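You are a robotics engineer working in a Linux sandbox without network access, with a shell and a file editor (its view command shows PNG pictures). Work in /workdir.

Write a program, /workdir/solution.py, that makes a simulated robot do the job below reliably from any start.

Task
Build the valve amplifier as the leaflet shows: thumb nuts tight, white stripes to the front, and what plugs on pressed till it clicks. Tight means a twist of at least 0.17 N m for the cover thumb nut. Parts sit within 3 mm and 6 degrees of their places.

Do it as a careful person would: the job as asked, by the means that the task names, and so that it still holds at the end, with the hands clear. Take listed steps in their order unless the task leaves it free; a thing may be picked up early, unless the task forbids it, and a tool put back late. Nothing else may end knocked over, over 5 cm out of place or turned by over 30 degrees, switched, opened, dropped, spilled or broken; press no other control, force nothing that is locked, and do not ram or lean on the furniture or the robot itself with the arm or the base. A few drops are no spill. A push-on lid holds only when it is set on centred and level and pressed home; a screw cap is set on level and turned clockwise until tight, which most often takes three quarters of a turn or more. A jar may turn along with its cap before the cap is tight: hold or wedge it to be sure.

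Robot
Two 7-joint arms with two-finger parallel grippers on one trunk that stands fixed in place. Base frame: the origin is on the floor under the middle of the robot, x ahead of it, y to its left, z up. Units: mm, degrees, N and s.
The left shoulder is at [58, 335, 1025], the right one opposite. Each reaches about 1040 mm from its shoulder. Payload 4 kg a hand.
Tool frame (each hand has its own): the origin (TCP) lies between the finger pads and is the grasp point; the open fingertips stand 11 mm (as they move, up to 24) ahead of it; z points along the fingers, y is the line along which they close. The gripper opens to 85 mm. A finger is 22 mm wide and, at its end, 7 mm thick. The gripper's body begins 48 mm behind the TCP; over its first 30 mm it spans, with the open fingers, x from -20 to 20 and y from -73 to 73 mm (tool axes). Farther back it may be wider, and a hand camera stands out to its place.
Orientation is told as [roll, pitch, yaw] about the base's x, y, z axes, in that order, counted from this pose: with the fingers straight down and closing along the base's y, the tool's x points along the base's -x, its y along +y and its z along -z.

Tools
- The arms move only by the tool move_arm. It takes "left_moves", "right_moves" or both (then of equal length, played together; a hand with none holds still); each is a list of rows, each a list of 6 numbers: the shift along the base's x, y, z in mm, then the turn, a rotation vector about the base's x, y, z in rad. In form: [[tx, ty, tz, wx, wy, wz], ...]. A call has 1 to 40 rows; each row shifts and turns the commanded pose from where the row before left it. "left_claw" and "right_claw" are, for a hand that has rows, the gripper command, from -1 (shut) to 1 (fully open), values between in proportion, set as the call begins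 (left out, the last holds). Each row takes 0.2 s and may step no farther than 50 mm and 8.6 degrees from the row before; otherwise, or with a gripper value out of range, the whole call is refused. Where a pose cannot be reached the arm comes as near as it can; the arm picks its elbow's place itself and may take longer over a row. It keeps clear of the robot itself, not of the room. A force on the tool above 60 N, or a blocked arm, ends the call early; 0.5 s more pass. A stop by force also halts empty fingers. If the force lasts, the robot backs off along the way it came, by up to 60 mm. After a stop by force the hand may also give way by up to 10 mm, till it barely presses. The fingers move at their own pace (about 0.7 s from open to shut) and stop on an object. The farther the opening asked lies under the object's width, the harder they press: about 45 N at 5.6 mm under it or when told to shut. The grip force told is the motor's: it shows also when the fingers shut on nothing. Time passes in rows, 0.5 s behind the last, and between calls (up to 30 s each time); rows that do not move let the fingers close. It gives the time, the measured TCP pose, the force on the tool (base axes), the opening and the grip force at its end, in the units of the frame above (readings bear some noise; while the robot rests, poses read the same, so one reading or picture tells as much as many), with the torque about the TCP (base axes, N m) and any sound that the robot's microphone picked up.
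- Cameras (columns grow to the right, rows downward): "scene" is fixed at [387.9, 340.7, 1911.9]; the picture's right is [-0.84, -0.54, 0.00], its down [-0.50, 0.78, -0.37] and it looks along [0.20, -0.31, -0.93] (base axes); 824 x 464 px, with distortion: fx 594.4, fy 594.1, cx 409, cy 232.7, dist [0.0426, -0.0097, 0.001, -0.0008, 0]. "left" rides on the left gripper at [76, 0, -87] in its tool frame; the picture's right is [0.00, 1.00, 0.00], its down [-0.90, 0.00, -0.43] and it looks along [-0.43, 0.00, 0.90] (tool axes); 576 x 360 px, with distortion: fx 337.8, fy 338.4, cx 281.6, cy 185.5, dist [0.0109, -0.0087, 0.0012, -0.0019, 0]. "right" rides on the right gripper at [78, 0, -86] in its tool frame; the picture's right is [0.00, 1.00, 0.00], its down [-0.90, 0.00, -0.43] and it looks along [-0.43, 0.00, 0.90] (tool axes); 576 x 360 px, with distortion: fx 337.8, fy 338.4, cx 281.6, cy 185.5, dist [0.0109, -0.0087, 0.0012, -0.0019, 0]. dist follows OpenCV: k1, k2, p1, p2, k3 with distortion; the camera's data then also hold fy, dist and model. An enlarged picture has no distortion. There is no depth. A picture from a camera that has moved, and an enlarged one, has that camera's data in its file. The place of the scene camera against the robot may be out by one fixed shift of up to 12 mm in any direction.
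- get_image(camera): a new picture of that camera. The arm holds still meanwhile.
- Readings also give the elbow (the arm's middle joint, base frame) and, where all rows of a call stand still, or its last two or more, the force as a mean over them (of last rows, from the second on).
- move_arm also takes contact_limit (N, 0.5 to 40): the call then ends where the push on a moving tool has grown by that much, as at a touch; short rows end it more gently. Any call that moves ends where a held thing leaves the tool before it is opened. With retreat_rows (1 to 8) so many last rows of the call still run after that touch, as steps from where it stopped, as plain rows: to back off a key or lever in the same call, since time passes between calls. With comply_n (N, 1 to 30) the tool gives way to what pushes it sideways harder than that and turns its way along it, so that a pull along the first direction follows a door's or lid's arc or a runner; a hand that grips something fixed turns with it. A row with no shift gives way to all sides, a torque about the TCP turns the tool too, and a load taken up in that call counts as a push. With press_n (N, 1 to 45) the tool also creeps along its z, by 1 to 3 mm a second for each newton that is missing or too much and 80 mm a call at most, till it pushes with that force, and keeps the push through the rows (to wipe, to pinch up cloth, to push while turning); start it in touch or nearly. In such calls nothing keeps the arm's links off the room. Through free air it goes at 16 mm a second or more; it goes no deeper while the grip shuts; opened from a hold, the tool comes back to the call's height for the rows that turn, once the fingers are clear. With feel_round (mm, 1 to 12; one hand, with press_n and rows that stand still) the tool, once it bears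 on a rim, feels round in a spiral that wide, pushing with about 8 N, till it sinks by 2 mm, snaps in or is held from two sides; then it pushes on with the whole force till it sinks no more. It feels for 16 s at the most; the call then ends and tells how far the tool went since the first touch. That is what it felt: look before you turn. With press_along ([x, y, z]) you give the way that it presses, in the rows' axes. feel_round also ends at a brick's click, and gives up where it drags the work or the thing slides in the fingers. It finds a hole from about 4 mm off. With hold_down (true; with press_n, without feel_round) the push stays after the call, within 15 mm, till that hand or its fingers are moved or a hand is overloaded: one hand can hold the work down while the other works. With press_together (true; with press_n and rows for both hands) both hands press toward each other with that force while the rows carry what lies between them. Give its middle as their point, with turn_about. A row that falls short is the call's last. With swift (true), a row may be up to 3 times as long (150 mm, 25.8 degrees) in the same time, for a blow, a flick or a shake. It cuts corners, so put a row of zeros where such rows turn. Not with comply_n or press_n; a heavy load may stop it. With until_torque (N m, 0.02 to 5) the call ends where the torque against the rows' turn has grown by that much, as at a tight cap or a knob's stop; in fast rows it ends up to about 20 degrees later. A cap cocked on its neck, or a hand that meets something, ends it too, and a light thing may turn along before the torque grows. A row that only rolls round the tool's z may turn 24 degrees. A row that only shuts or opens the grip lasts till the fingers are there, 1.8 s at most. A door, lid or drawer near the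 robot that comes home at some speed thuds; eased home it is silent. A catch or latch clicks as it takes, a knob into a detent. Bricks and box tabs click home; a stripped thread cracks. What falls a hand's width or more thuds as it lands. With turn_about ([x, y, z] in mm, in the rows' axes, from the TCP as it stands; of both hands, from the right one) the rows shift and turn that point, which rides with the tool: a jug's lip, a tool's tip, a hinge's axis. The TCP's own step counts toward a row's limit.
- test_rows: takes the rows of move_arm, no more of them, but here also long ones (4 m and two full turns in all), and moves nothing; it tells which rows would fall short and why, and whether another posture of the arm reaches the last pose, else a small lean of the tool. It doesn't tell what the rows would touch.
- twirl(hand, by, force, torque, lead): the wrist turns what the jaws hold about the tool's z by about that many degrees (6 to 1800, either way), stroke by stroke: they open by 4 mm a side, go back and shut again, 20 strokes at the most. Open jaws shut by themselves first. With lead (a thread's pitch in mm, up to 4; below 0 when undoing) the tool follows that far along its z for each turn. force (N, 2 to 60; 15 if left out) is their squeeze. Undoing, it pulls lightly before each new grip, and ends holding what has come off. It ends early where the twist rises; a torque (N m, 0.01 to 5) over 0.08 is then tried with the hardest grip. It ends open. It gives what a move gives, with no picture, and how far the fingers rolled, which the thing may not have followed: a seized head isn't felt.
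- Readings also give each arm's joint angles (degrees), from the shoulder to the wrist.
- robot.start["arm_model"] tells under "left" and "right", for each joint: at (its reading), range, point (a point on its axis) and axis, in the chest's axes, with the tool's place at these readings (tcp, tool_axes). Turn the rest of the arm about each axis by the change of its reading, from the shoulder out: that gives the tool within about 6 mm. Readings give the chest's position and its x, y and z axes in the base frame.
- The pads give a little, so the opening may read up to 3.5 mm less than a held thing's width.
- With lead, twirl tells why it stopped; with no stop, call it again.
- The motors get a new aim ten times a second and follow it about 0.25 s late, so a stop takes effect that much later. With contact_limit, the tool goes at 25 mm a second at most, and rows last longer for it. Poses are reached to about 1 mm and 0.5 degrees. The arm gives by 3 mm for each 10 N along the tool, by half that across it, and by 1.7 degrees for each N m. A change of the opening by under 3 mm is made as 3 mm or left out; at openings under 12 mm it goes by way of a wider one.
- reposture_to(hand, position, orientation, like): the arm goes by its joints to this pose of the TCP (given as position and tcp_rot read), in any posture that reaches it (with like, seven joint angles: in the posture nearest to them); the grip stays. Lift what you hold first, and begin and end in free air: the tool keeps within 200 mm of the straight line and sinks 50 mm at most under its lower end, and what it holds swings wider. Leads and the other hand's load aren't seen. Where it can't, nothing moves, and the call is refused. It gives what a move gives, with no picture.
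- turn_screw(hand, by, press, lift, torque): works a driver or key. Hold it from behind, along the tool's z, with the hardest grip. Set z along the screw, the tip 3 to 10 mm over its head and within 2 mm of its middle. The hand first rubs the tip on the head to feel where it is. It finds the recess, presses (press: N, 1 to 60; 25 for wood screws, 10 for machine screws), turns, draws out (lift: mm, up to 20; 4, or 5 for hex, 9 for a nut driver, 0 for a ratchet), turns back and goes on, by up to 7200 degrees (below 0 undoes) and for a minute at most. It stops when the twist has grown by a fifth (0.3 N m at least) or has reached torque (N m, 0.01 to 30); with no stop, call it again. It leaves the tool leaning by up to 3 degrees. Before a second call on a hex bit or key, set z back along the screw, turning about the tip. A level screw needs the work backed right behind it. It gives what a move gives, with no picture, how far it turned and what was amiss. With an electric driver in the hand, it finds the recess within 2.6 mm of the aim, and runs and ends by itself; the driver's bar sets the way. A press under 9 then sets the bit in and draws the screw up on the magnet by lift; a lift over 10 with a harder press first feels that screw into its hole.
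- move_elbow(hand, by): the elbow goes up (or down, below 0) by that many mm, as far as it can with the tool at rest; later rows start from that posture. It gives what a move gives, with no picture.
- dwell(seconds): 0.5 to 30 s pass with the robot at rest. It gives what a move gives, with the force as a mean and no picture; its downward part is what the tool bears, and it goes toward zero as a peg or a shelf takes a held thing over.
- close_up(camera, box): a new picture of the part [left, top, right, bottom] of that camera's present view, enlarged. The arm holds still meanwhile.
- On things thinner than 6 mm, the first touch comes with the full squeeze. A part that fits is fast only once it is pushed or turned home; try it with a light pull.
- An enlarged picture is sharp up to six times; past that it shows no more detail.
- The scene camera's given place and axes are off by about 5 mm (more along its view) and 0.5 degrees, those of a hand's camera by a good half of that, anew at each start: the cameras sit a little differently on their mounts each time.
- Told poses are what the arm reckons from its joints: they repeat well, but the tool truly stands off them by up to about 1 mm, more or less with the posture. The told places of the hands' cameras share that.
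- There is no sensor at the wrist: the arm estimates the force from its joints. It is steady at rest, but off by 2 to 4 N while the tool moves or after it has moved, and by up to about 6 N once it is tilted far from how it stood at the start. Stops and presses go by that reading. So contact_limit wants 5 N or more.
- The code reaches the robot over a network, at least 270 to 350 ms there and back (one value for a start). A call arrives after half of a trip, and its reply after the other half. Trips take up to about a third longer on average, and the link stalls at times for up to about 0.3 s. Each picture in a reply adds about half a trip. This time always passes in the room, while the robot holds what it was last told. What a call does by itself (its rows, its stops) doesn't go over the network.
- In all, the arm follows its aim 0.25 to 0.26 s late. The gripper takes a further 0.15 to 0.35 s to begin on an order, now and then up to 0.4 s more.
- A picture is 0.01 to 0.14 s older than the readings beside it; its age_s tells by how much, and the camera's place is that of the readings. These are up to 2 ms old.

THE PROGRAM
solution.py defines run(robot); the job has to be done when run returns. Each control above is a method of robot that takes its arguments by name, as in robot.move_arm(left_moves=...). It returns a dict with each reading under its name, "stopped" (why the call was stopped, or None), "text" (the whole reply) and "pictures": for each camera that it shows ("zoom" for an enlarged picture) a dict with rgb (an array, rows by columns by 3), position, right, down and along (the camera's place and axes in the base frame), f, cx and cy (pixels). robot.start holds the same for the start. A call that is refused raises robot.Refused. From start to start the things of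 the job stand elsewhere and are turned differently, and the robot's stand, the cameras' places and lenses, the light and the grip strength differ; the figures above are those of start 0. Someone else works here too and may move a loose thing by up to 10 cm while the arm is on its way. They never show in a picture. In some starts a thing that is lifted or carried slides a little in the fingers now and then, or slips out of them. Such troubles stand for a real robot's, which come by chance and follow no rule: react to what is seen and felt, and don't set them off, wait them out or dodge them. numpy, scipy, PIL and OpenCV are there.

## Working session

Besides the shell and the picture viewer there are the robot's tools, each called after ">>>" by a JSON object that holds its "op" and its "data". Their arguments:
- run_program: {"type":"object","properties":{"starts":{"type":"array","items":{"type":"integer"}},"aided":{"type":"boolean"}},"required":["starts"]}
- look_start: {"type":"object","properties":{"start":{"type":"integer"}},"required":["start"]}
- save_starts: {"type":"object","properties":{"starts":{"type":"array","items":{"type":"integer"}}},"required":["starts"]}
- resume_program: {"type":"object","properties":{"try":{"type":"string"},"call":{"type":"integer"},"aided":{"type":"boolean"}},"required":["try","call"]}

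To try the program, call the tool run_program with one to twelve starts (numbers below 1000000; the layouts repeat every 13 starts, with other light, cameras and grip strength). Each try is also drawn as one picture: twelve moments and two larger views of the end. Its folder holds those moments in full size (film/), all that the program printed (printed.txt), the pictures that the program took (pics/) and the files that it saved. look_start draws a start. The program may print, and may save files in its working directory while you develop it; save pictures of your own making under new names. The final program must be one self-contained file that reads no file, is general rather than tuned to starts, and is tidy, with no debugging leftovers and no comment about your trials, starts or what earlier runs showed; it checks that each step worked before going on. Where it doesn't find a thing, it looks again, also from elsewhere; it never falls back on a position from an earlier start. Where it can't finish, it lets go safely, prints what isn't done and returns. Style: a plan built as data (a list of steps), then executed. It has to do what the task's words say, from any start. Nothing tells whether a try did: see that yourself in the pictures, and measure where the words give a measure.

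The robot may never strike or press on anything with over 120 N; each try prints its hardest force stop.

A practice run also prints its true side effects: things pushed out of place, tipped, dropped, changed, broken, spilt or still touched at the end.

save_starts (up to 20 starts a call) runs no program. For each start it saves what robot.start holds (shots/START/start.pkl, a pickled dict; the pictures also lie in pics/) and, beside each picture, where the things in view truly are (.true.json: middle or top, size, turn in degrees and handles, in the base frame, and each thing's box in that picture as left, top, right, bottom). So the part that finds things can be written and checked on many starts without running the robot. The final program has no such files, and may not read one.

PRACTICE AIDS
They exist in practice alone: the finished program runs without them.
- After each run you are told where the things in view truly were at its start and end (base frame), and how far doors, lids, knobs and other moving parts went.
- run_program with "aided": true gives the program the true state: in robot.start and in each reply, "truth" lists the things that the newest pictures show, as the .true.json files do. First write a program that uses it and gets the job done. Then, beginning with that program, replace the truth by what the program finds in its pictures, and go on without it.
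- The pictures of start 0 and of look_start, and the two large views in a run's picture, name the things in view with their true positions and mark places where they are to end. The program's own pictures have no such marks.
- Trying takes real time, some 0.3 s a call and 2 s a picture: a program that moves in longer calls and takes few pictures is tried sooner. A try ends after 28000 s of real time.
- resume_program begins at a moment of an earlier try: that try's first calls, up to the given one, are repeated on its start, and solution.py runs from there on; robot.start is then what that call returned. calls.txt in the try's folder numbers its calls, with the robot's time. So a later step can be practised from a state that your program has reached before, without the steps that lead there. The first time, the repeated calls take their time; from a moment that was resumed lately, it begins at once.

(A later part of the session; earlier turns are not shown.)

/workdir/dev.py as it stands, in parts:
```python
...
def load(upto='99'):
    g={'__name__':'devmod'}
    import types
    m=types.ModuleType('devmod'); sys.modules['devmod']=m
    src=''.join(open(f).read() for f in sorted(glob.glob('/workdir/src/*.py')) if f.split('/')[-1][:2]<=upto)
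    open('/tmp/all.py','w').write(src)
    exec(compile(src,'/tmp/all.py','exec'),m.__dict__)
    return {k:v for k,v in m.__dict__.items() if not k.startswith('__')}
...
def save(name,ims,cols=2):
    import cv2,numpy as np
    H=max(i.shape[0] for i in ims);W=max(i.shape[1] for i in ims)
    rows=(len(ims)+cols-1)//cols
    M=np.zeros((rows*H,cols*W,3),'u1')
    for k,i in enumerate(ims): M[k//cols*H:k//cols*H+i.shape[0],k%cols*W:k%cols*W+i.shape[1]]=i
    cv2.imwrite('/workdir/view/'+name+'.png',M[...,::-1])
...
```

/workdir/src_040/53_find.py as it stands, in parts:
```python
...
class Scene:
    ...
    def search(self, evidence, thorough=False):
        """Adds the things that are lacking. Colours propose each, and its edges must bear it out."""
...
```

>>> {"op": "run_program", "data": {"starts": [221,222,223,224,225,226,227]}}

```text
start 221: the program ran to its end; ended at 1235 s after 643 calls; force stops 0; side effects: none; picture: runs/040_start221/film.png
truly, at the start (base frame, mm): amplifier chassis middle [634.0, -67.0, 816.0], turned -92.0 degrees; transformer cover middle [790.0, -295.0, 785.0], turned -78.0 degrees; transformer cover middle [750.0, -380.0, 785.0], turned -120.0 degrees; rectifier valve middle [735.0, 285.0, 815.0], turned -65.0 degrees; power valve middle [575.0, 215.0, 808.0], turned -120.0 degrees; power valve middle [655.0, 285.0, 808.0], turned -80.0 degrees; power valve middle [655.0, 145.0, 808.0], turned -50.0 degrees; power valve middle [735.0, 215.0, 808.0], turned -105.0 degrees; driver valve middle [575.0, 145.0, 798.0], turned -125.0 degrees; driver valve middle [655.0, 215.0, 798.0], turned -70.0 degrees; filter capacitor middle [735.0, 145.0, 799.0], turned -60.0 degrees; filter capacitor middle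 [575.0, 285.0, 799.0], turned -115.0 degrees; cover thumb nut middle [690.0, -285.0, 768.0], turned -90.0 degrees; cover thumb nut middle [656.0, -351.0, 768.0], turned 156.0 degrees; fuse carrier middle [815.0, -387.0, 770.0], turned 106.0 degrees; pointer knob middle [612.0, -262.0, 770.0], turned 79.0 degrees
truly, at the end (base frame, mm): amplifier chassis middle [634.0, -67.0, 816.0], turned -92.0 degrees; transformer cover middle [700.0, 49.0, 835.0], turned -2.0 degrees; transformer cover middle [693.0, -187.0, 835.0], turned -179.0 degrees; rectifier valve middle [622.0, -67.0, 863.0], turned -92.0 degrees; power valve middle [624.0, -6.0, 856.0], turned -91.0 degrees; power valve middle [618.0, -189.0, 856.0], turned -92.0 degrees; power valve middle [626.0, 55.0, 856.0], turned -92.0 degrees; power valve middle [620.0, -128.0, 856.0], turned -93.0 degrees; driver valve middle [564.0, 57.0, 846.0], turned -92.0 degrees; driver valve middle [556.0, -187.0, 846.0], turned -91.0 degrees; filter capacitor middle [698.0, -17.0, 847.0], turned -89.0 degrees; filter capacitor middle [694.0, -121.0, 847.0], turned -92.0 degrees; cover thumb nut middle [700.0, 49.0, 867.0], turned -145.0 degrees; cover thumb nut middle [692.0, -187.0, 867.0], turned 154.0 degrees; fuse carrier middle [696.0, -69.0, 831.0], turned 148.0 degrees; pointer knob middle [564.0, -7.0, 824.0], turned -92.0 degrees
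done: find the chassis and the parts
done: put on cover 1
done: put on cover 2
done: put on thumb nut 1
done: tighten thumb nut 1
done: put on thumb nut 2
done: tighten thumb nut 2
done: put on fuse carrier 1
done: put on capacitor 1
done: put on capacitor 2
done: put on rectifier 1
done: put on power valve 1
done: put on power valve 2
done: put on power valve 3
done: put on power valve 4
done: put on driver valve 1
done: put on driver valve 2
done: put on knob 1
done: put on knob 2
done: put on knob 3

start 222: the program ran to its end; ended at 1325 s after 686 calls; force stops 0; side effects: none; picture: runs/040_start222/film.png
truly, at the start (base frame, mm): amplifier chassis middle [700.0, -20.0, 816.0], turned -90.0 degrees; transformer cover middle [745.0, -277.0, 785.0], turned -58.0 degrees; transformer cover middle [784.0, -387.0, 785.0], turned -73.0 degrees; rectifier valve middle [735.0, 335.0, 815.0], turned -65.0 degrees; power valve middle [575.0, 265.0, 808.0], turned -120.0 degrees; power valve middle [655.0, 335.0, 808.0], turned -80.0 degrees; power valve middle [655.0, 195.0, 808.0], turned -50.0 degrees; power valve middle [735.0, 265.0, 808.0], turned -105.0 degrees; driver valve middle [575.0, 195.0, 798.0], turned -125.0 degrees; driver valve middle [655.0, 265.0, 798.0], turned -70.0 degrees; filter capacitor middle [735.0, 195.0, 799.0], turned -60.0 degrees; filter capacitor middle [575.0, 335.0, 799.0], turned -115.0 degrees; cover thumb nut middle [690.0, -235.0, 768.0], turned -90.0 degrees; cover thumb nut middle [690.0, -303.0, 768.0], turned -90.0 degrees; fuse carrier middle [813.0, -491.0, 759.0], turned 154.0 degrees; pointer knob middle [539.0, -320.0, 770.0], turned -92.0 degrees
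truly, at the end (base frame, mm): amplifier chassis middle [700.0, -20.0, 816.0], turned -90.0 degrees; transformer cover middle [762.0, 98.0, 835.0], turned 0.0 degrees; transformer cover middle [762.0, -137.0, 835.0], turned -90.0 degrees; rectifier valve middle [688.0, -20.0, 863.0], turned -90.0 degrees; power valve middle [688.0, -81.0, 856.0], turned -91.0 degrees; power valve middle [688.0, -142.0, 856.0], turned -90.0 degrees; power valve middle [688.0, 102.0, 856.0], turned -90.0 degrees; power valve middle [688.0, 41.0, 856.0], turned -89.0 degrees; driver valve middle [626.0, 102.0, 846.0], turned -87.0 degrees; driver valve middle [626.0, -142.0, 846.0], turned -90.0 degrees; filter capacitor middle [762.0, 32.0, 847.0], turned -90.0 degrees; filter capacitor middle [762.0, -72.0, 847.0], turned -90.0 degrees; cover thumb nut middle [762.0, 98.0, 867.0], turned -132.0 degrees; cover thumb nut middle [762.0, -138.0, 867.0], turned -122.0 degrees; fuse carrier middle [762.0, -20.0, 831.0], turned -122.0 degrees; pointer knob middle [628.0, -20.0, 824.0], turned -89.0 degrees
done: find the chassis and the parts
done: put on cover 1
done: put on cover 2
done: put on thumb nut 1
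done: tighten thumb nut 1
done: put on thumb nut 2
done: tighten thumb nut 2
done: put on fuse carrier 1
done: put on capacitor 1
done: put on capacitor 2
done: put on rectifier 1
done: put on power valve 1
done: put on power valve 2
done: put on power valve 3
done: put on power valve 4
done: put on driver valve 1
done: put on driver valve 2
done: put on knob 1
done: put on knob 2
done: put on knob 3

start 223: the program ran to its end; ended at 1496 s after 719 calls; force stops 0; side effects: none; picture: runs/040_start223/film.png
truly, at the start (base frame, mm): amplifier chassis middle [700.0, -20.0, 816.0], turned -90.0 degrees; transformer cover middle [610.0, -269.0, 785.0], turned 116.0 degrees; transformer cover middle [790.0, -340.0, 785.0], turned -98.0 degrees; rectifier valve middle [735.0, 335.0, 815.0], turned -65.0 degrees; power valve middle [575.0, 265.0, 808.0], turned -120.0 degrees; power valve middle [655.0, 335.0, 808.0], turned -80.0 degrees; power valve middle [655.0, 195.0, 808.0], turned -50.0 degrees; power valve middle [735.0, 265.0, 808.0], turned -105.0 degrees; driver valve middle [575.0, 195.0, 798.0], turned -125.0 degrees; driver valve middle [655.0, 265.0, 798.0], turned -70.0 degrees; filter capacitor middle [712.0, 219.0, 776.0], turned -68.0 degrees; filter capacitor middle [575.0, 335.0, 799.0], turned -115.0 degrees; cover thumb nut middle [679.0, -234.0, 768.0], turned 125.0 degrees; cover thumb nut middle [686.0, -314.0, 768.0], turned 44.0 degrees; fuse carrier middle [630.0, -393.0, 770.0], turned 43.0 degrees; pointer knob middle [543.0, -116.0, 770.0], turned 124.0 degrees
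truly, at the end (base frame, mm): amplifier chassis middle [699.0, -20.0, 816.0], turned -90.0 degrees; transformer cover middle [762.0, 97.0, 835.0], turned -180.0 degrees; transformer cover middle [763.0, -138.0, 835.0], turned -90.0 degrees; rectifier valve middle [687.0, -20.0, 863.0], turned -90.0 degrees; power valve middle [687.0, 41.0, 856.0], turned -90.0 degrees; power valve middle [687.0, -81.0, 856.0], turned -91.0 degrees; power valve middle [687.0, -142.0, 856.0], turned -91.0 degrees; power valve middle [687.0, 102.0, 856.0], turned -90.0 degrees; driver valve middle [625.0, 102.0, 846.0], turned -90.0 degrees; driver valve middle [625.0, -142.0, 846.0], turned -90.0 degrees; filter capacitor middle [761.0, -72.0, 847.0], turned -90.0 degrees; filter capacitor middle [761.0, 32.0, 847.0], turned -90.0 degrees; cover thumb nut middle [761.0, 98.0, 867.0], turned 12.0 degrees; cover thumb nut middle [761.0, -138.0, 867.0], turned 15.0 degrees; fuse carrier middle [761.0, -20.0, 831.0], turned -90.0 degrees; pointer knob middle [627.0, 38.0, 824.0], turned -89.0 degrees
done: find the chassis and the parts
done: put on cover 1
done: put on cover 2
done: put on thumb nut 1
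done: tighten thumb nut 1
done: put on thumb nut 2
done: tighten thumb nut 2
done: put on fuse carrier 1
done: put on capacitor 1
done: put on capacitor 2
done: put on rectifier 1
done: put on power valve 1
done: put on power valve 2
done: put on power valve 3
done: put on power valve 4
done: put on driver valve 1
done: put on driver valve 2
done: put on knob 1
done: put on knob 2
done: put on knob 3

start 224: the program ran to its end; ended at 1449 s after 723 calls; force stops 0; side effects: none; picture: runs/040_start224/film.png
truly, at the start (base frame, mm): amplifier chassis middle [700.0, 30.0, 816.0], turned -90.0 degrees; transformer cover middle [686.0, -393.0, 780.0], turned -7.0 degrees; transformer cover middle [771.0, -215.0, 785.0], turned -134.0 degrees; rectifier valve middle [735.0, 385.0, 815.0], turned -65.0 degrees; power valve middle [575.0, 315.0, 808.0], turned -120.0 degrees; power valve middle [655.0, 385.0, 808.0], turned -80.0 degrees; power valve middle [655.0, 245.0, 808.0], turned -50.0 degrees; power valve middle [735.0, 315.0, 808.0], turned -105.0 degrees; driver valve middle [575.0, 245.0, 798.0], turned -125.0 degrees; driver valve middle [655.0, 315.0, 798.0], turned -70.0 degrees; filter capacitor middle [735.0, 245.0, 799.0], turned -60.0 degrees; filter capacitor middle [554.0, 174.0, 776.0], turned -118.0 degrees; cover thumb nut middle [658.0, -190.0, 768.0], turned -139.0 degrees; cover thumb nut middle [690.0, -253.0, 768.0], turned -90.0 degrees; fuse carrier middle [825.0, -292.0, 770.0], turned -19.0 degrees; pointer knob middle [595.0, -184.0, 770.0], turned 179.0 degrees
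truly, at the end (base frame, mm): amplifier chassis middle [700.0, 30.0, 816.0], turned -90.0 degrees; transformer cover middle [762.0, -88.0, 835.0], turned 90.0 degrees; transformer cover middle [762.0, 147.0, 835.0], turned -180.0 degrees; rectifier valve middle [688.0, 30.0, 863.0], turned -90.0 degrees; power valve middle [688.0, -92.0, 856.0], turned -88.0 degrees; power valve middle [688.0, -31.0, 856.0], turned -90.0 degrees; power valve middle [688.0, 152.0, 856.0], turned -90.0 degrees; power valve middle [688.0, 91.0, 856.0], turned -90.0 degrees; driver valve middle [626.0, 152.0, 846.0], turned -87.0 degrees; driver valve middle [626.0, -92.0, 846.0], turned -90.0 degrees; filter capacitor middle [762.0, 82.0, 847.0], turned -90.0 degrees; filter capacitor middle [762.0, -22.0, 847.0], turned -89.0 degrees; cover thumb nut middle [762.0, 148.0, 867.0], turned 169.0 degrees; cover thumb nut middle [762.0, -88.0, 867.0], turned -120.0 degrees; fuse carrier middle [762.0, 30.0, 831.0], turned -180.0 degrees; pointer knob middle [628.0, 88.0, 824.0], turned -90.0 degrees
done: find the chassis and the parts
done: put on cover 1
done: put on cover 2
done: put on thumb nut 1
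done: tighten thumb nut 1
done: put on thumb nut 2
done: tighten thumb nut 2
done: put on fuse carrier 1
done: put on capacitor 1
done: put on capacitor 2
done: put on rectifier 1
done: put on power valve 1
done: put on power valve 2
done: put on power valve 3
done: put on power valve 4
done: put on driver valve 1
done: put on driver valve 2
done: put on knob 1
done: put on knob 2
done: put on knob 3

start 225: the program ran to its end; ended at 1313 s after 658 calls; force stops 0; side effects: none; picture: runs/040_start225/film.png
truly, at the start (base frame, mm): amplifier chassis middle [700.0, -20.0, 816.0], turned -90.0 degrees; transformer cover middle [802.0, -250.0, 785.0], turned -70.0 degrees; transformer cover middle [810.0, -445.0, 780.0], turned 10.0 degrees; rectifier valve middle [735.0, 335.0, 815.0], turned -65.0 degrees; power valve middle [575.0, 265.0, 808.0], turned -120.0 degrees; power valve middle [655.0, 335.0, 808.0], turned -80.0 degrees; power valve middle [655.0, 195.0, 808.0], turned -50.0 degrees; power valve middle [735.0, 265.0, 808.0], turned -105.0 degrees; driver valve middle [575.0, 195.0, 798.0], turned -125.0 degrees; driver valve middle [655.0, 265.0, 798.0], turned -70.0 degrees; filter capacitor middle [735.0, 195.0, 799.0], turned -60.0 degrees; filter capacitor middle [575.0, 335.0, 799.0], turned -115.0 degrees; cover thumb nut middle [690.0, -235.0, 768.0], turned -90.0 degrees; cover thumb nut middle [690.0, -303.0, 768.0], turned -90.0 degrees; fuse carrier middle [784.0, -332.0, 770.0], turned -14.0 degrees; pointer knob middle [725.0, -210.0, 770.0], turned 8.0 degrees
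truly, at the end (base frame, mm): amplifier chassis middle [700.0, -20.0, 816.0], turned -90.0 degrees; transformer cover middle [761.0, 98.0, 835.0], turned -90.0 degrees; transformer cover middle [763.0, -138.0, 835.0], turned 0.0 degrees; rectifier valve middle [688.0, -20.0, 863.0], turned -90.0 degrees; power valve middle [688.0, -81.0, 856.0], turned -89.0 degrees; power valve middle [688.0, -142.0, 856.0], turned -90.0 degrees; power valve middle [688.0, 102.0, 856.0], turned -90.0 degrees; power valve middle [688.0, 41.0, 856.0], turned -90.0 degrees; driver valve middle [626.0, 102.0, 846.0], turned -90.0 degrees; driver valve middle [626.0, -142.0, 846.0], turned -91.0 degrees; filter capacitor middle [762.0, 32.0, 847.0], turned -90.0 degrees; filter capacitor middle [762.0, -72.0, 847.0], turned -90.0 degrees; cover thumb nut middle [762.0, 98.0, 867.0], turned -138.0 degrees; cover thumb nut middle [762.0, -138.0, 867.0], turned -125.0 degrees; fuse carrier middle [762.0, -20.0, 831.0], turned -151.0 degrees; pointer knob middle [628.0, 38.0, 824.0], turned -89.0 degrees
done: find the chassis and the parts
done: put on cover 1
done: put on cover 2
done: put on thumb nut 1
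done: tighten thumb nut 1
done: put on thumb nut 2
done: tighten thumb nut 2
done: put on fuse carrier 1
done: put on capacitor 1
done: put on capacitor 2
done: put on rectifier 1
done: put on power valve 1
done: put on power valve 2
done: put on power valve 3
done: put on power valve 4
done: put on driver valve 1
done: put on driver valve 2
done: put on knob 1
done: put on knob 2
done: put on knob 3

start 226: the program ran to its end; ended at 1521 s after 776 calls; force stops 0; side effects: none; picture: runs/040_start226/film.png
truly, at the start (base frame, mm): amplifier chassis middle [700.0, -20.0, 816.0], turned -90.0 degrees; transformer cover middle [790.0, -245.0, 785.0], turned -78.0 degrees; transformer cover middle [755.0, -411.0, 785.0], turned -103.0 degrees; rectifier valve middle [735.0, 335.0, 815.0], turned -65.0 degrees; power valve middle [575.0, 265.0, 808.0], turned -120.0 degrees; power valve middle [655.0, 335.0, 808.0], turned -80.0 degrees; power valve middle [655.0, 195.0, 808.0], turned -50.0 degrees; power valve middle [735.0, 265.0, 808.0], turned -105.0 degrees; driver valve middle [575.0, 195.0, 798.0], turned -125.0 degrees; driver valve middle [655.0, 265.0, 798.0], turned -70.0 degrees; filter capacitor middle [735.0, 195.0, 799.0], turned -60.0 degrees; filter capacitor middle [587.0, 304.0, 776.0], turned -62.0 degrees; cover thumb nut middle [690.0, -235.0, 768.0], turned -90.0 degrees; cover thumb nut middle [689.0, -305.0, 768.0], turned -116.0 degrees; fuse carrier middle [631.0, -404.0, 770.0], turned 78.0 degrees; pointer knob middle [540.0, -235.0, 770.0], turned -95.0 degrees
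truly, at the end (base frame, mm): amplifier chassis middle [700.0, -20.0, 816.0], turned -90.0 degrees; transformer cover middle [763.0, 97.0, 835.0], turned -90.0 degrees; transformer cover middle [762.0, -138.0, 835.0], turned -90.0 degrees; rectifier valve middle [688.0, -20.0, 863.0], turned -90.0 degrees; power valve middle [688.0, -81.0, 856.0], turned -90.0 degrees; power valve middle [688.0, -142.0, 856.0], turned -90.0 degrees; power valve middle [688.0, 41.0, 856.0], turned -91.0 degrees; power valve middle [688.0, 102.0, 856.0], turned -89.0 degrees; driver valve middle [626.0, 102.0, 846.0], turned -87.0 degrees; driver valve middle [626.0, -142.0, 846.0], turned -90.0 degrees; filter capacitor middle [762.0, 31.0, 847.0], turned -90.0 degrees; filter capacitor middle [762.0, -73.0, 847.0], turned -89.0 degrees; cover thumb nut middle [762.0, 97.0, 867.0], turned -133.0 degrees; cover thumb nut middle [762.0, -139.0, 867.0], turned -128.0 degrees; fuse carrier middle [762.0, -21.0, 831.0], turned 135.0 degrees; pointer knob middle [628.0, 38.0, 824.0], turned -90.0 degrees
done: find the chassis and the parts
done: put on cover 1
done: put on cover 2
done: put on thumb nut 1
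done: tighten thumb nut 1
done: put on thumb nut 2
done: tighten thumb nut 2
done: put on fuse carrier 1
done: put on capacitor 1
done: put on capacitor 2
done: put on rectifier 1
done: put on power valve 1
done: put on power valve 2
done: put on power valve 3
done: put on power valve 4
done: put on driver valve 1
done: put on driver valve 2
done: put on knob 1
done: put on knob 2
done: put on knob 3

start 227: the program ran to its end; ended at 1546 s after 769 calls; force stops 0; side effects: none; picture: runs/040_start227/film.png
truly, at the start (base frame, mm): amplifier chassis middle [700.0, -20.0, 816.0], turned -90.0 degrees; transformer cover middle [790.0, -245.0, 785.0], turned -78.0 degrees; transformer cover middle [810.0, -431.0, 783.0], turned 141.0 degrees; rectifier valve middle [735.0, 335.0, 815.0], turned -65.0 degrees; power valve middle [575.0, 265.0, 808.0], turned -120.0 degrees; power valve middle [655.0, 335.0, 808.0], turned -80.0 degrees; power valve middle [655.0, 195.0, 808.0], turned -50.0 degrees; power valve middle [759.0, 289.0, 776.0], turned 99.0 degrees; driver valve middle [575.0, 195.0, 798.0], turned -125.0 degrees; driver valve middle [655.0, 265.0, 798.0], turned -70.0 degrees; filter capacitor middle [711.0, 168.0, 776.0], turned -129.0 degrees; filter capacitor middle [621.0, 334.0, 776.0], turned -16.0 degrees; cover thumb nut middle [690.0, -235.0, 768.0], turned -90.0 degrees; cover thumb nut middle [690.0, -303.0, 768.0], turned -90.0 degrees; fuse carrier middle [576.0, -301.0, 770.0], turned -26.0 degrees; pointer knob middle [538.0, -64.0, 770.0], turned -87.0 degrees
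truly, at the end (base frame, mm): amplifier chassis middle [700.0, -20.0, 816.0], turned -90.0 degrees; transformer cover middle [762.0, 99.0, 835.0], turned -90.0 degrees; transformer cover middle [763.0, -138.0, 835.0], turned -180.0 degrees; rectifier valve middle [688.0, -20.0, 863.0], turned -91.0 degrees; power valve middle [688.0, 41.0, 856.0], turned -90.0 degrees; power valve middle [688.0, 102.0, 856.0], turned -90.0 degrees; power valve middle [688.0, -81.0, 856.0], turned -91.0 degrees; power valve middle [688.0, -142.0, 856.0], turned -92.0 degrees; driver valve middle [626.0, 102.0, 846.0], turned -90.0 degrees; driver valve middle [626.0, -142.0, 846.0], turned -90.0 degrees; filter capacitor middle [762.0, 32.0, 847.0], turned -90.0 degrees; filter capacitor middle [762.0, -72.0, 847.0], turned -90.0 degrees; cover thumb nut middle [762.0, 98.0, 867.0], turned -124.0 degrees; cover thumb nut middle [762.0, -138.0, 867.0], turned -90.0 degrees; fuse carrier middle [762.0, -20.0, 831.0], turned -150.0 degrees; pointer knob middle [628.0, 38.0, 824.0], turned -93.0 degrees
done: find the chassis and the parts
done: put on cover 1
done: put on cover 2
done: put on thumb nut 1
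done: tighten thumb nut 1
done: put on thumb nut 2
done: tighten thumb nut 2
done: put on fuse carrier 1
done: put on capacitor 1
done: put on capacitor 2
done: put on rectifier 1
done: put on power valve 1
done: put on power valve 2
done: put on power valve 3
done: put on power valve 4
done: put on driver valve 1
done: put on driver valve 2
done: put on knob 1
done: put on knob 2
done: put on knob 3
```

```bash
cd /workdir && ls runs/040_start221 runs/040_start221/film && ls runs/040_start221/pics | tail -6 && tail -12 runs/040_start221/calls.txt | cut -c1-200; python3 -c "
from PIL import Image; import glob
for f in sorted(glob.glob('runs/040_start221/film/*'))[-4:]+['runs/040_start221/film.png']: print(f, Image.open(f).size)"; df -h . | tail -1
```

```text
runs/040_start221:
calls.txt
film
film.png
pics
printed.txt
solution.py

runs/040_start221/film:
00_0s.png
01_72s.png
02_109s.png
03_141s.png
04_201s.png
05_287s.png
06_398s.png
07_551s.png
08_781s.png
09_918s.png
10_1072s.png
11_1235s.png
686_zoom.json
686_zoom.png
689_zoom.json
689_zoom.png
696_zoom.json
696_zoom.png
632 1216.1 s close_up
633 1218.0 s move_arm
634 1221.1 s move_arm
635 1221.4 s close_up
636 1223.1 s move_arm
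637 1224.6 s move_arm
638 1226.0 s move_arm
639 1227.9 s move_arm
640 1229.1 s move_arm
641 1230.2 s move_arm
642 1230.5 s close_up
643 1234.8 s move_arm
runs/040_start221/film/08_781s.png (640, 400)
runs/040_start221/film/09_918s.png (640, 400)
runs/040_start221/film/10_1072s.png (640, 400)
runs/040_start221/film/11_1235s.png (640, 400)
runs/040_start221/film.png (1280, 1000)
/dev/vda        252G  5.0G   77G   7% /
```

View /workdir/runs/040_start221/film.png

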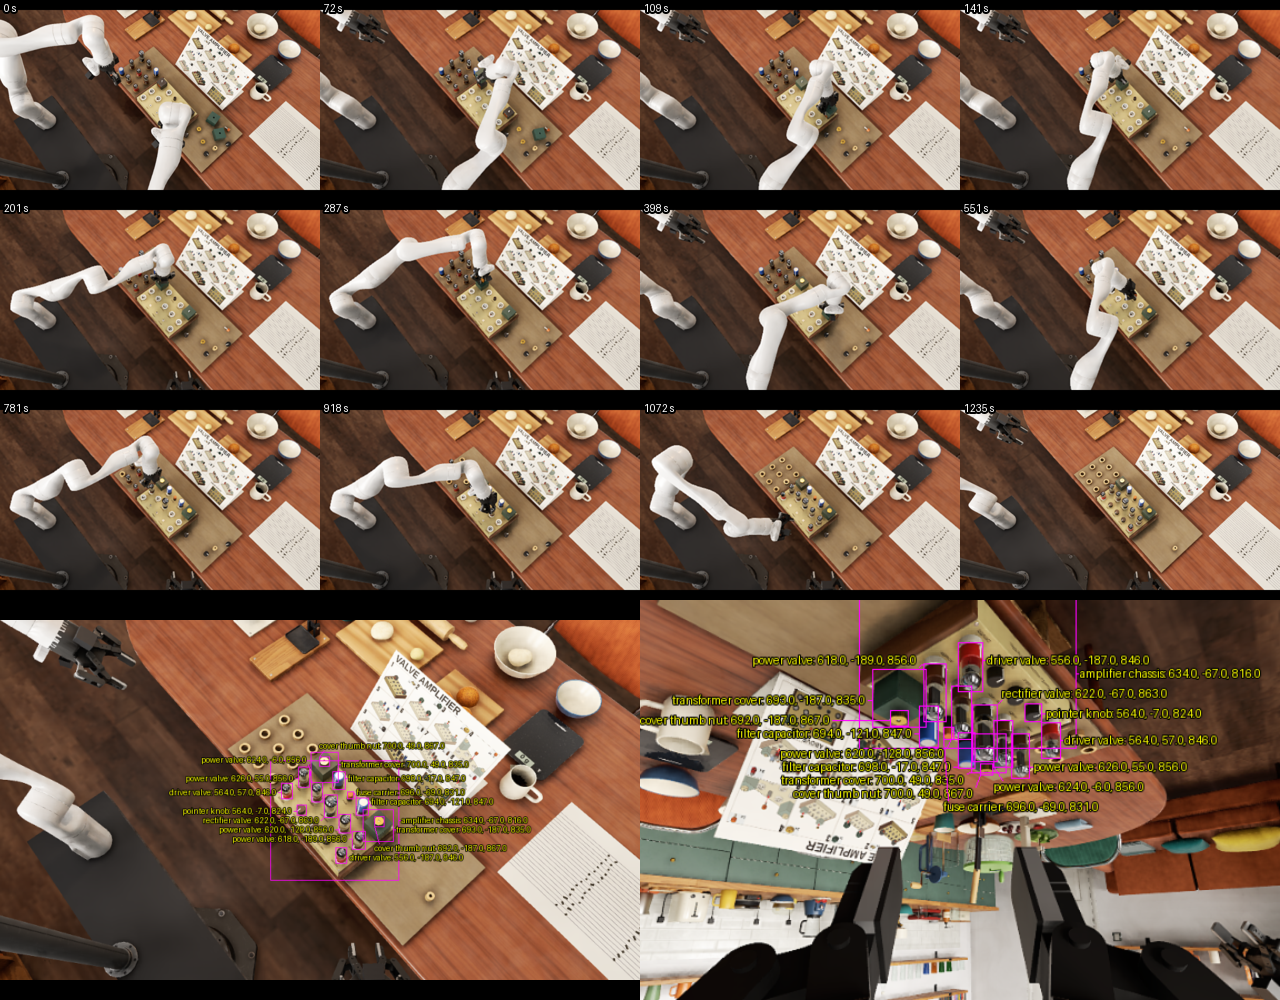

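```bash
cd /workdir && cat > endpics.py <<'EOF'
import sys,glob,re
from PIL import Image, ImageDraw
runs=sys.argv[1:]
W,H=400,250
sheet=Image.new('RGB',(W*4,H*((len(runs)*2+3)//4)))
k=0
for r in runs:
    fs=sorted(glob.glob(f'runs/{r}/pics/*_zoom.png'),key=lambda f:int(re.search(r'(\d+)_zoom',f)[1]))
    for f in (fs[-2],fs[-1]):
        im=Image.open(f).convert('RGB').resize((W,H),Image.LANCZOS); ImageDraw.Draw(im).text((4,4),r[-3:]+' '+f.split('/')[-1],fill='yellow')
        sheet.paste(im,(W*(k%4),H*(k//4))); k+=1
sheet.save('view/end.png')
EOF
python3 endpics.py 040_start22{1,2,3,4,5,6,7}; ls runs/040_start221/pics | wc -l; ls runs/040_start221/pics | head -4
```

```text
394
000_left.json
000_left.png
000_right.json
000_right.png
```

View /workdir/view/end.png

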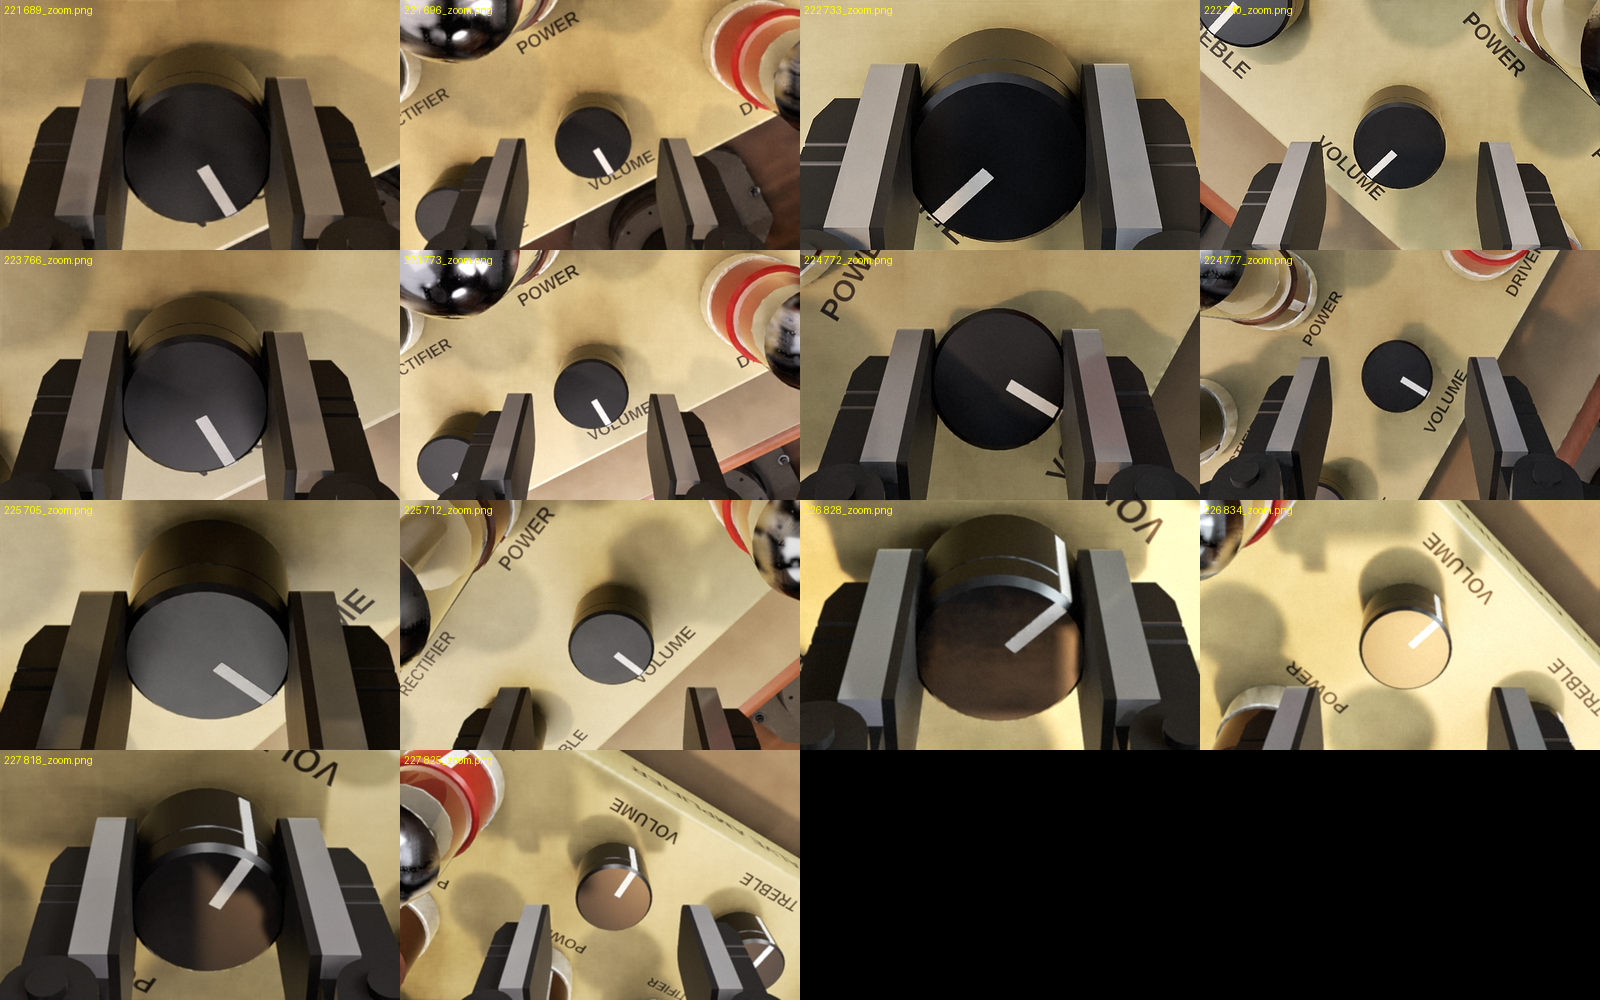

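```bash
cd /workdir && for s in 221 222 223 224 225 226 227; do echo "== $s"; grep -v '^done' runs/040_start$s/printed.txt; done; cat runs/040_start221/pics/696_zoom.json | head -c 700
cat > knobs.py <<'EOF'
"""Independent measure of the knobs' stripes: white pixels of the last close-up of each, cast onto the plane of its top."""
import sys,glob,re,json,numpy as np,cv2
from PIL import Image
def measure(run,cx,cy,yaw):
    R=np.array([[np.cos(np.radians(yaw)),-np.sin(np.radians(yaw))],[np.sin(np.radians(yaw)),np.cos(np.radians(yaw))]])
    fs=sorted(glob.glob(f'runs/{run}/pics/*_zoom.png'),key=lambda f:int(re.search(r'(\d+)_zoom',f)[1]))[::-1][:90]
    out=[];tiles=[]
    for sx in (-58,0,58):
        c=np.r_[np.array([cx,cy])+R@[sx,-72],833.0]; got=None
        for f in fs:
            j=json.load(open(f[:-3]+'json')); P=np.array(j['position']); A=np.array([j['right'],j['down'],j['along']])
            d=A@(c-P)
            if not 60<d[2]<330 or (P-c)[2]/np.linalg.norm(P-c)<0.5: continue
            im=np.asarray(Image.open(f).convert('RGB')); u=d[:2]/d[2]*j['f']+[j['cx'],j['cy']]
            if np.abs(u/[im.shape[1],im.shape[0]]-.5).max()>.17: continue
            g=np.arange(-20,20,.1); U,V=np.meshgrid(g,-g); L=np.stack([U,V],-1)@R.T
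            q=(np.dstack([L,0*U])+c-P)@A.T; m=(q[...,:2]/q[...,2:]*j['f']+[j['cx'],j['cy']]).astype('f4')
            top=cv2.remap(im,m,None,cv2.INTER_LINEAR); w=top.min(2).astype('f4')
            hat=cv2.morphologyEx(w,cv2.MORPH_TOPHAT,np.ones((1,41),'u1'))
            win=(np.abs(U)<6)&(V<3)&(V>-15); thr=0.5*np.percentile(hat[win],97)
            n,lab,st,_=cv2.connectedComponentsWithStats(((hat>thr)&win).astype('u1'))
            if n<2: continue
            k=1+st[1:,4].argmax(); rows=[(V[r,0],U[r][lab[r]==k].mean(),(lab[r]==k).sum()) for r in range(400) if (lab[r]==k).any()]
            rows=np.array(rows)
            if len(rows)<70: continue
            rows=rows[10:85]; a=np.degrees(np.arctan(-np.polyfit(rows[:,0],rows[:,1],1)[0]))
            got=(round(a,1),f.split('/')[-1][:-9]); tiles.append(cv2.resize(top,(160,160),interpolation=cv2.INTER_AREA)); break
        if not got: tiles.append(np.zeros((160,160,3),'u1'))
        out.append(got)
    return out,np.vstack(tiles)
cols=[]
for a in sys.argv[1:]:
    run,cx,cy,yaw=a.split(','); o,t=measure(run,float(cx),float(cy),float(yaw)); print(run,o); cols.append(t)
Image.fromarray(np.hstack(cols)).save('view/knobs.png')
EOF
echo; python3 knobs.py 040_start221,634,-67,-92 040_start222,700,-20,-90 040_start223,699,-20,-90 040_start224,700,30,-90 040_start225,700,-20,-90 040_start226,700,-20,-90 040_start227,700,-20,-90 | sed 's/np.float64//g'
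```

```text
== 221
== 222
== 223
== 224
== 225
== 226
== 227
{"position": [607.3, -152.9, 973.4], "right": [-0.5236, -0.852, -0.0095], "down": [-0.826, 0.5048, 0.251], "along": [-0.2089, 0.1393, -0.968], "f": 635.7, "cx": 270.4, "cy": 128.7, "age_s": 0.045}
040_start221 [((0.3), '642'), ((0.4), '671'), ((1.0), '696')]
040_start222 [((-0.2), '675'), ((-0.0), '701'), ((0.3), '740')]
040_start223 [((0.9), '719'), ((-0.4), '744'), ((0.6), '773')]
040_start224 [((-0.4), '726'), ((0.2), '753'), ((-0.8), '777')]
040_start225 [((0.5), '659'), ((-1.4), '687'), ((-0.6), '712')]
040_start226 [((-0.9), '780'), ((-0.7), '808'), ((0.0), '834')]
040_start227 [((-2.9), '773'), ((0.2), '800'), ((0.3), '825')]
```

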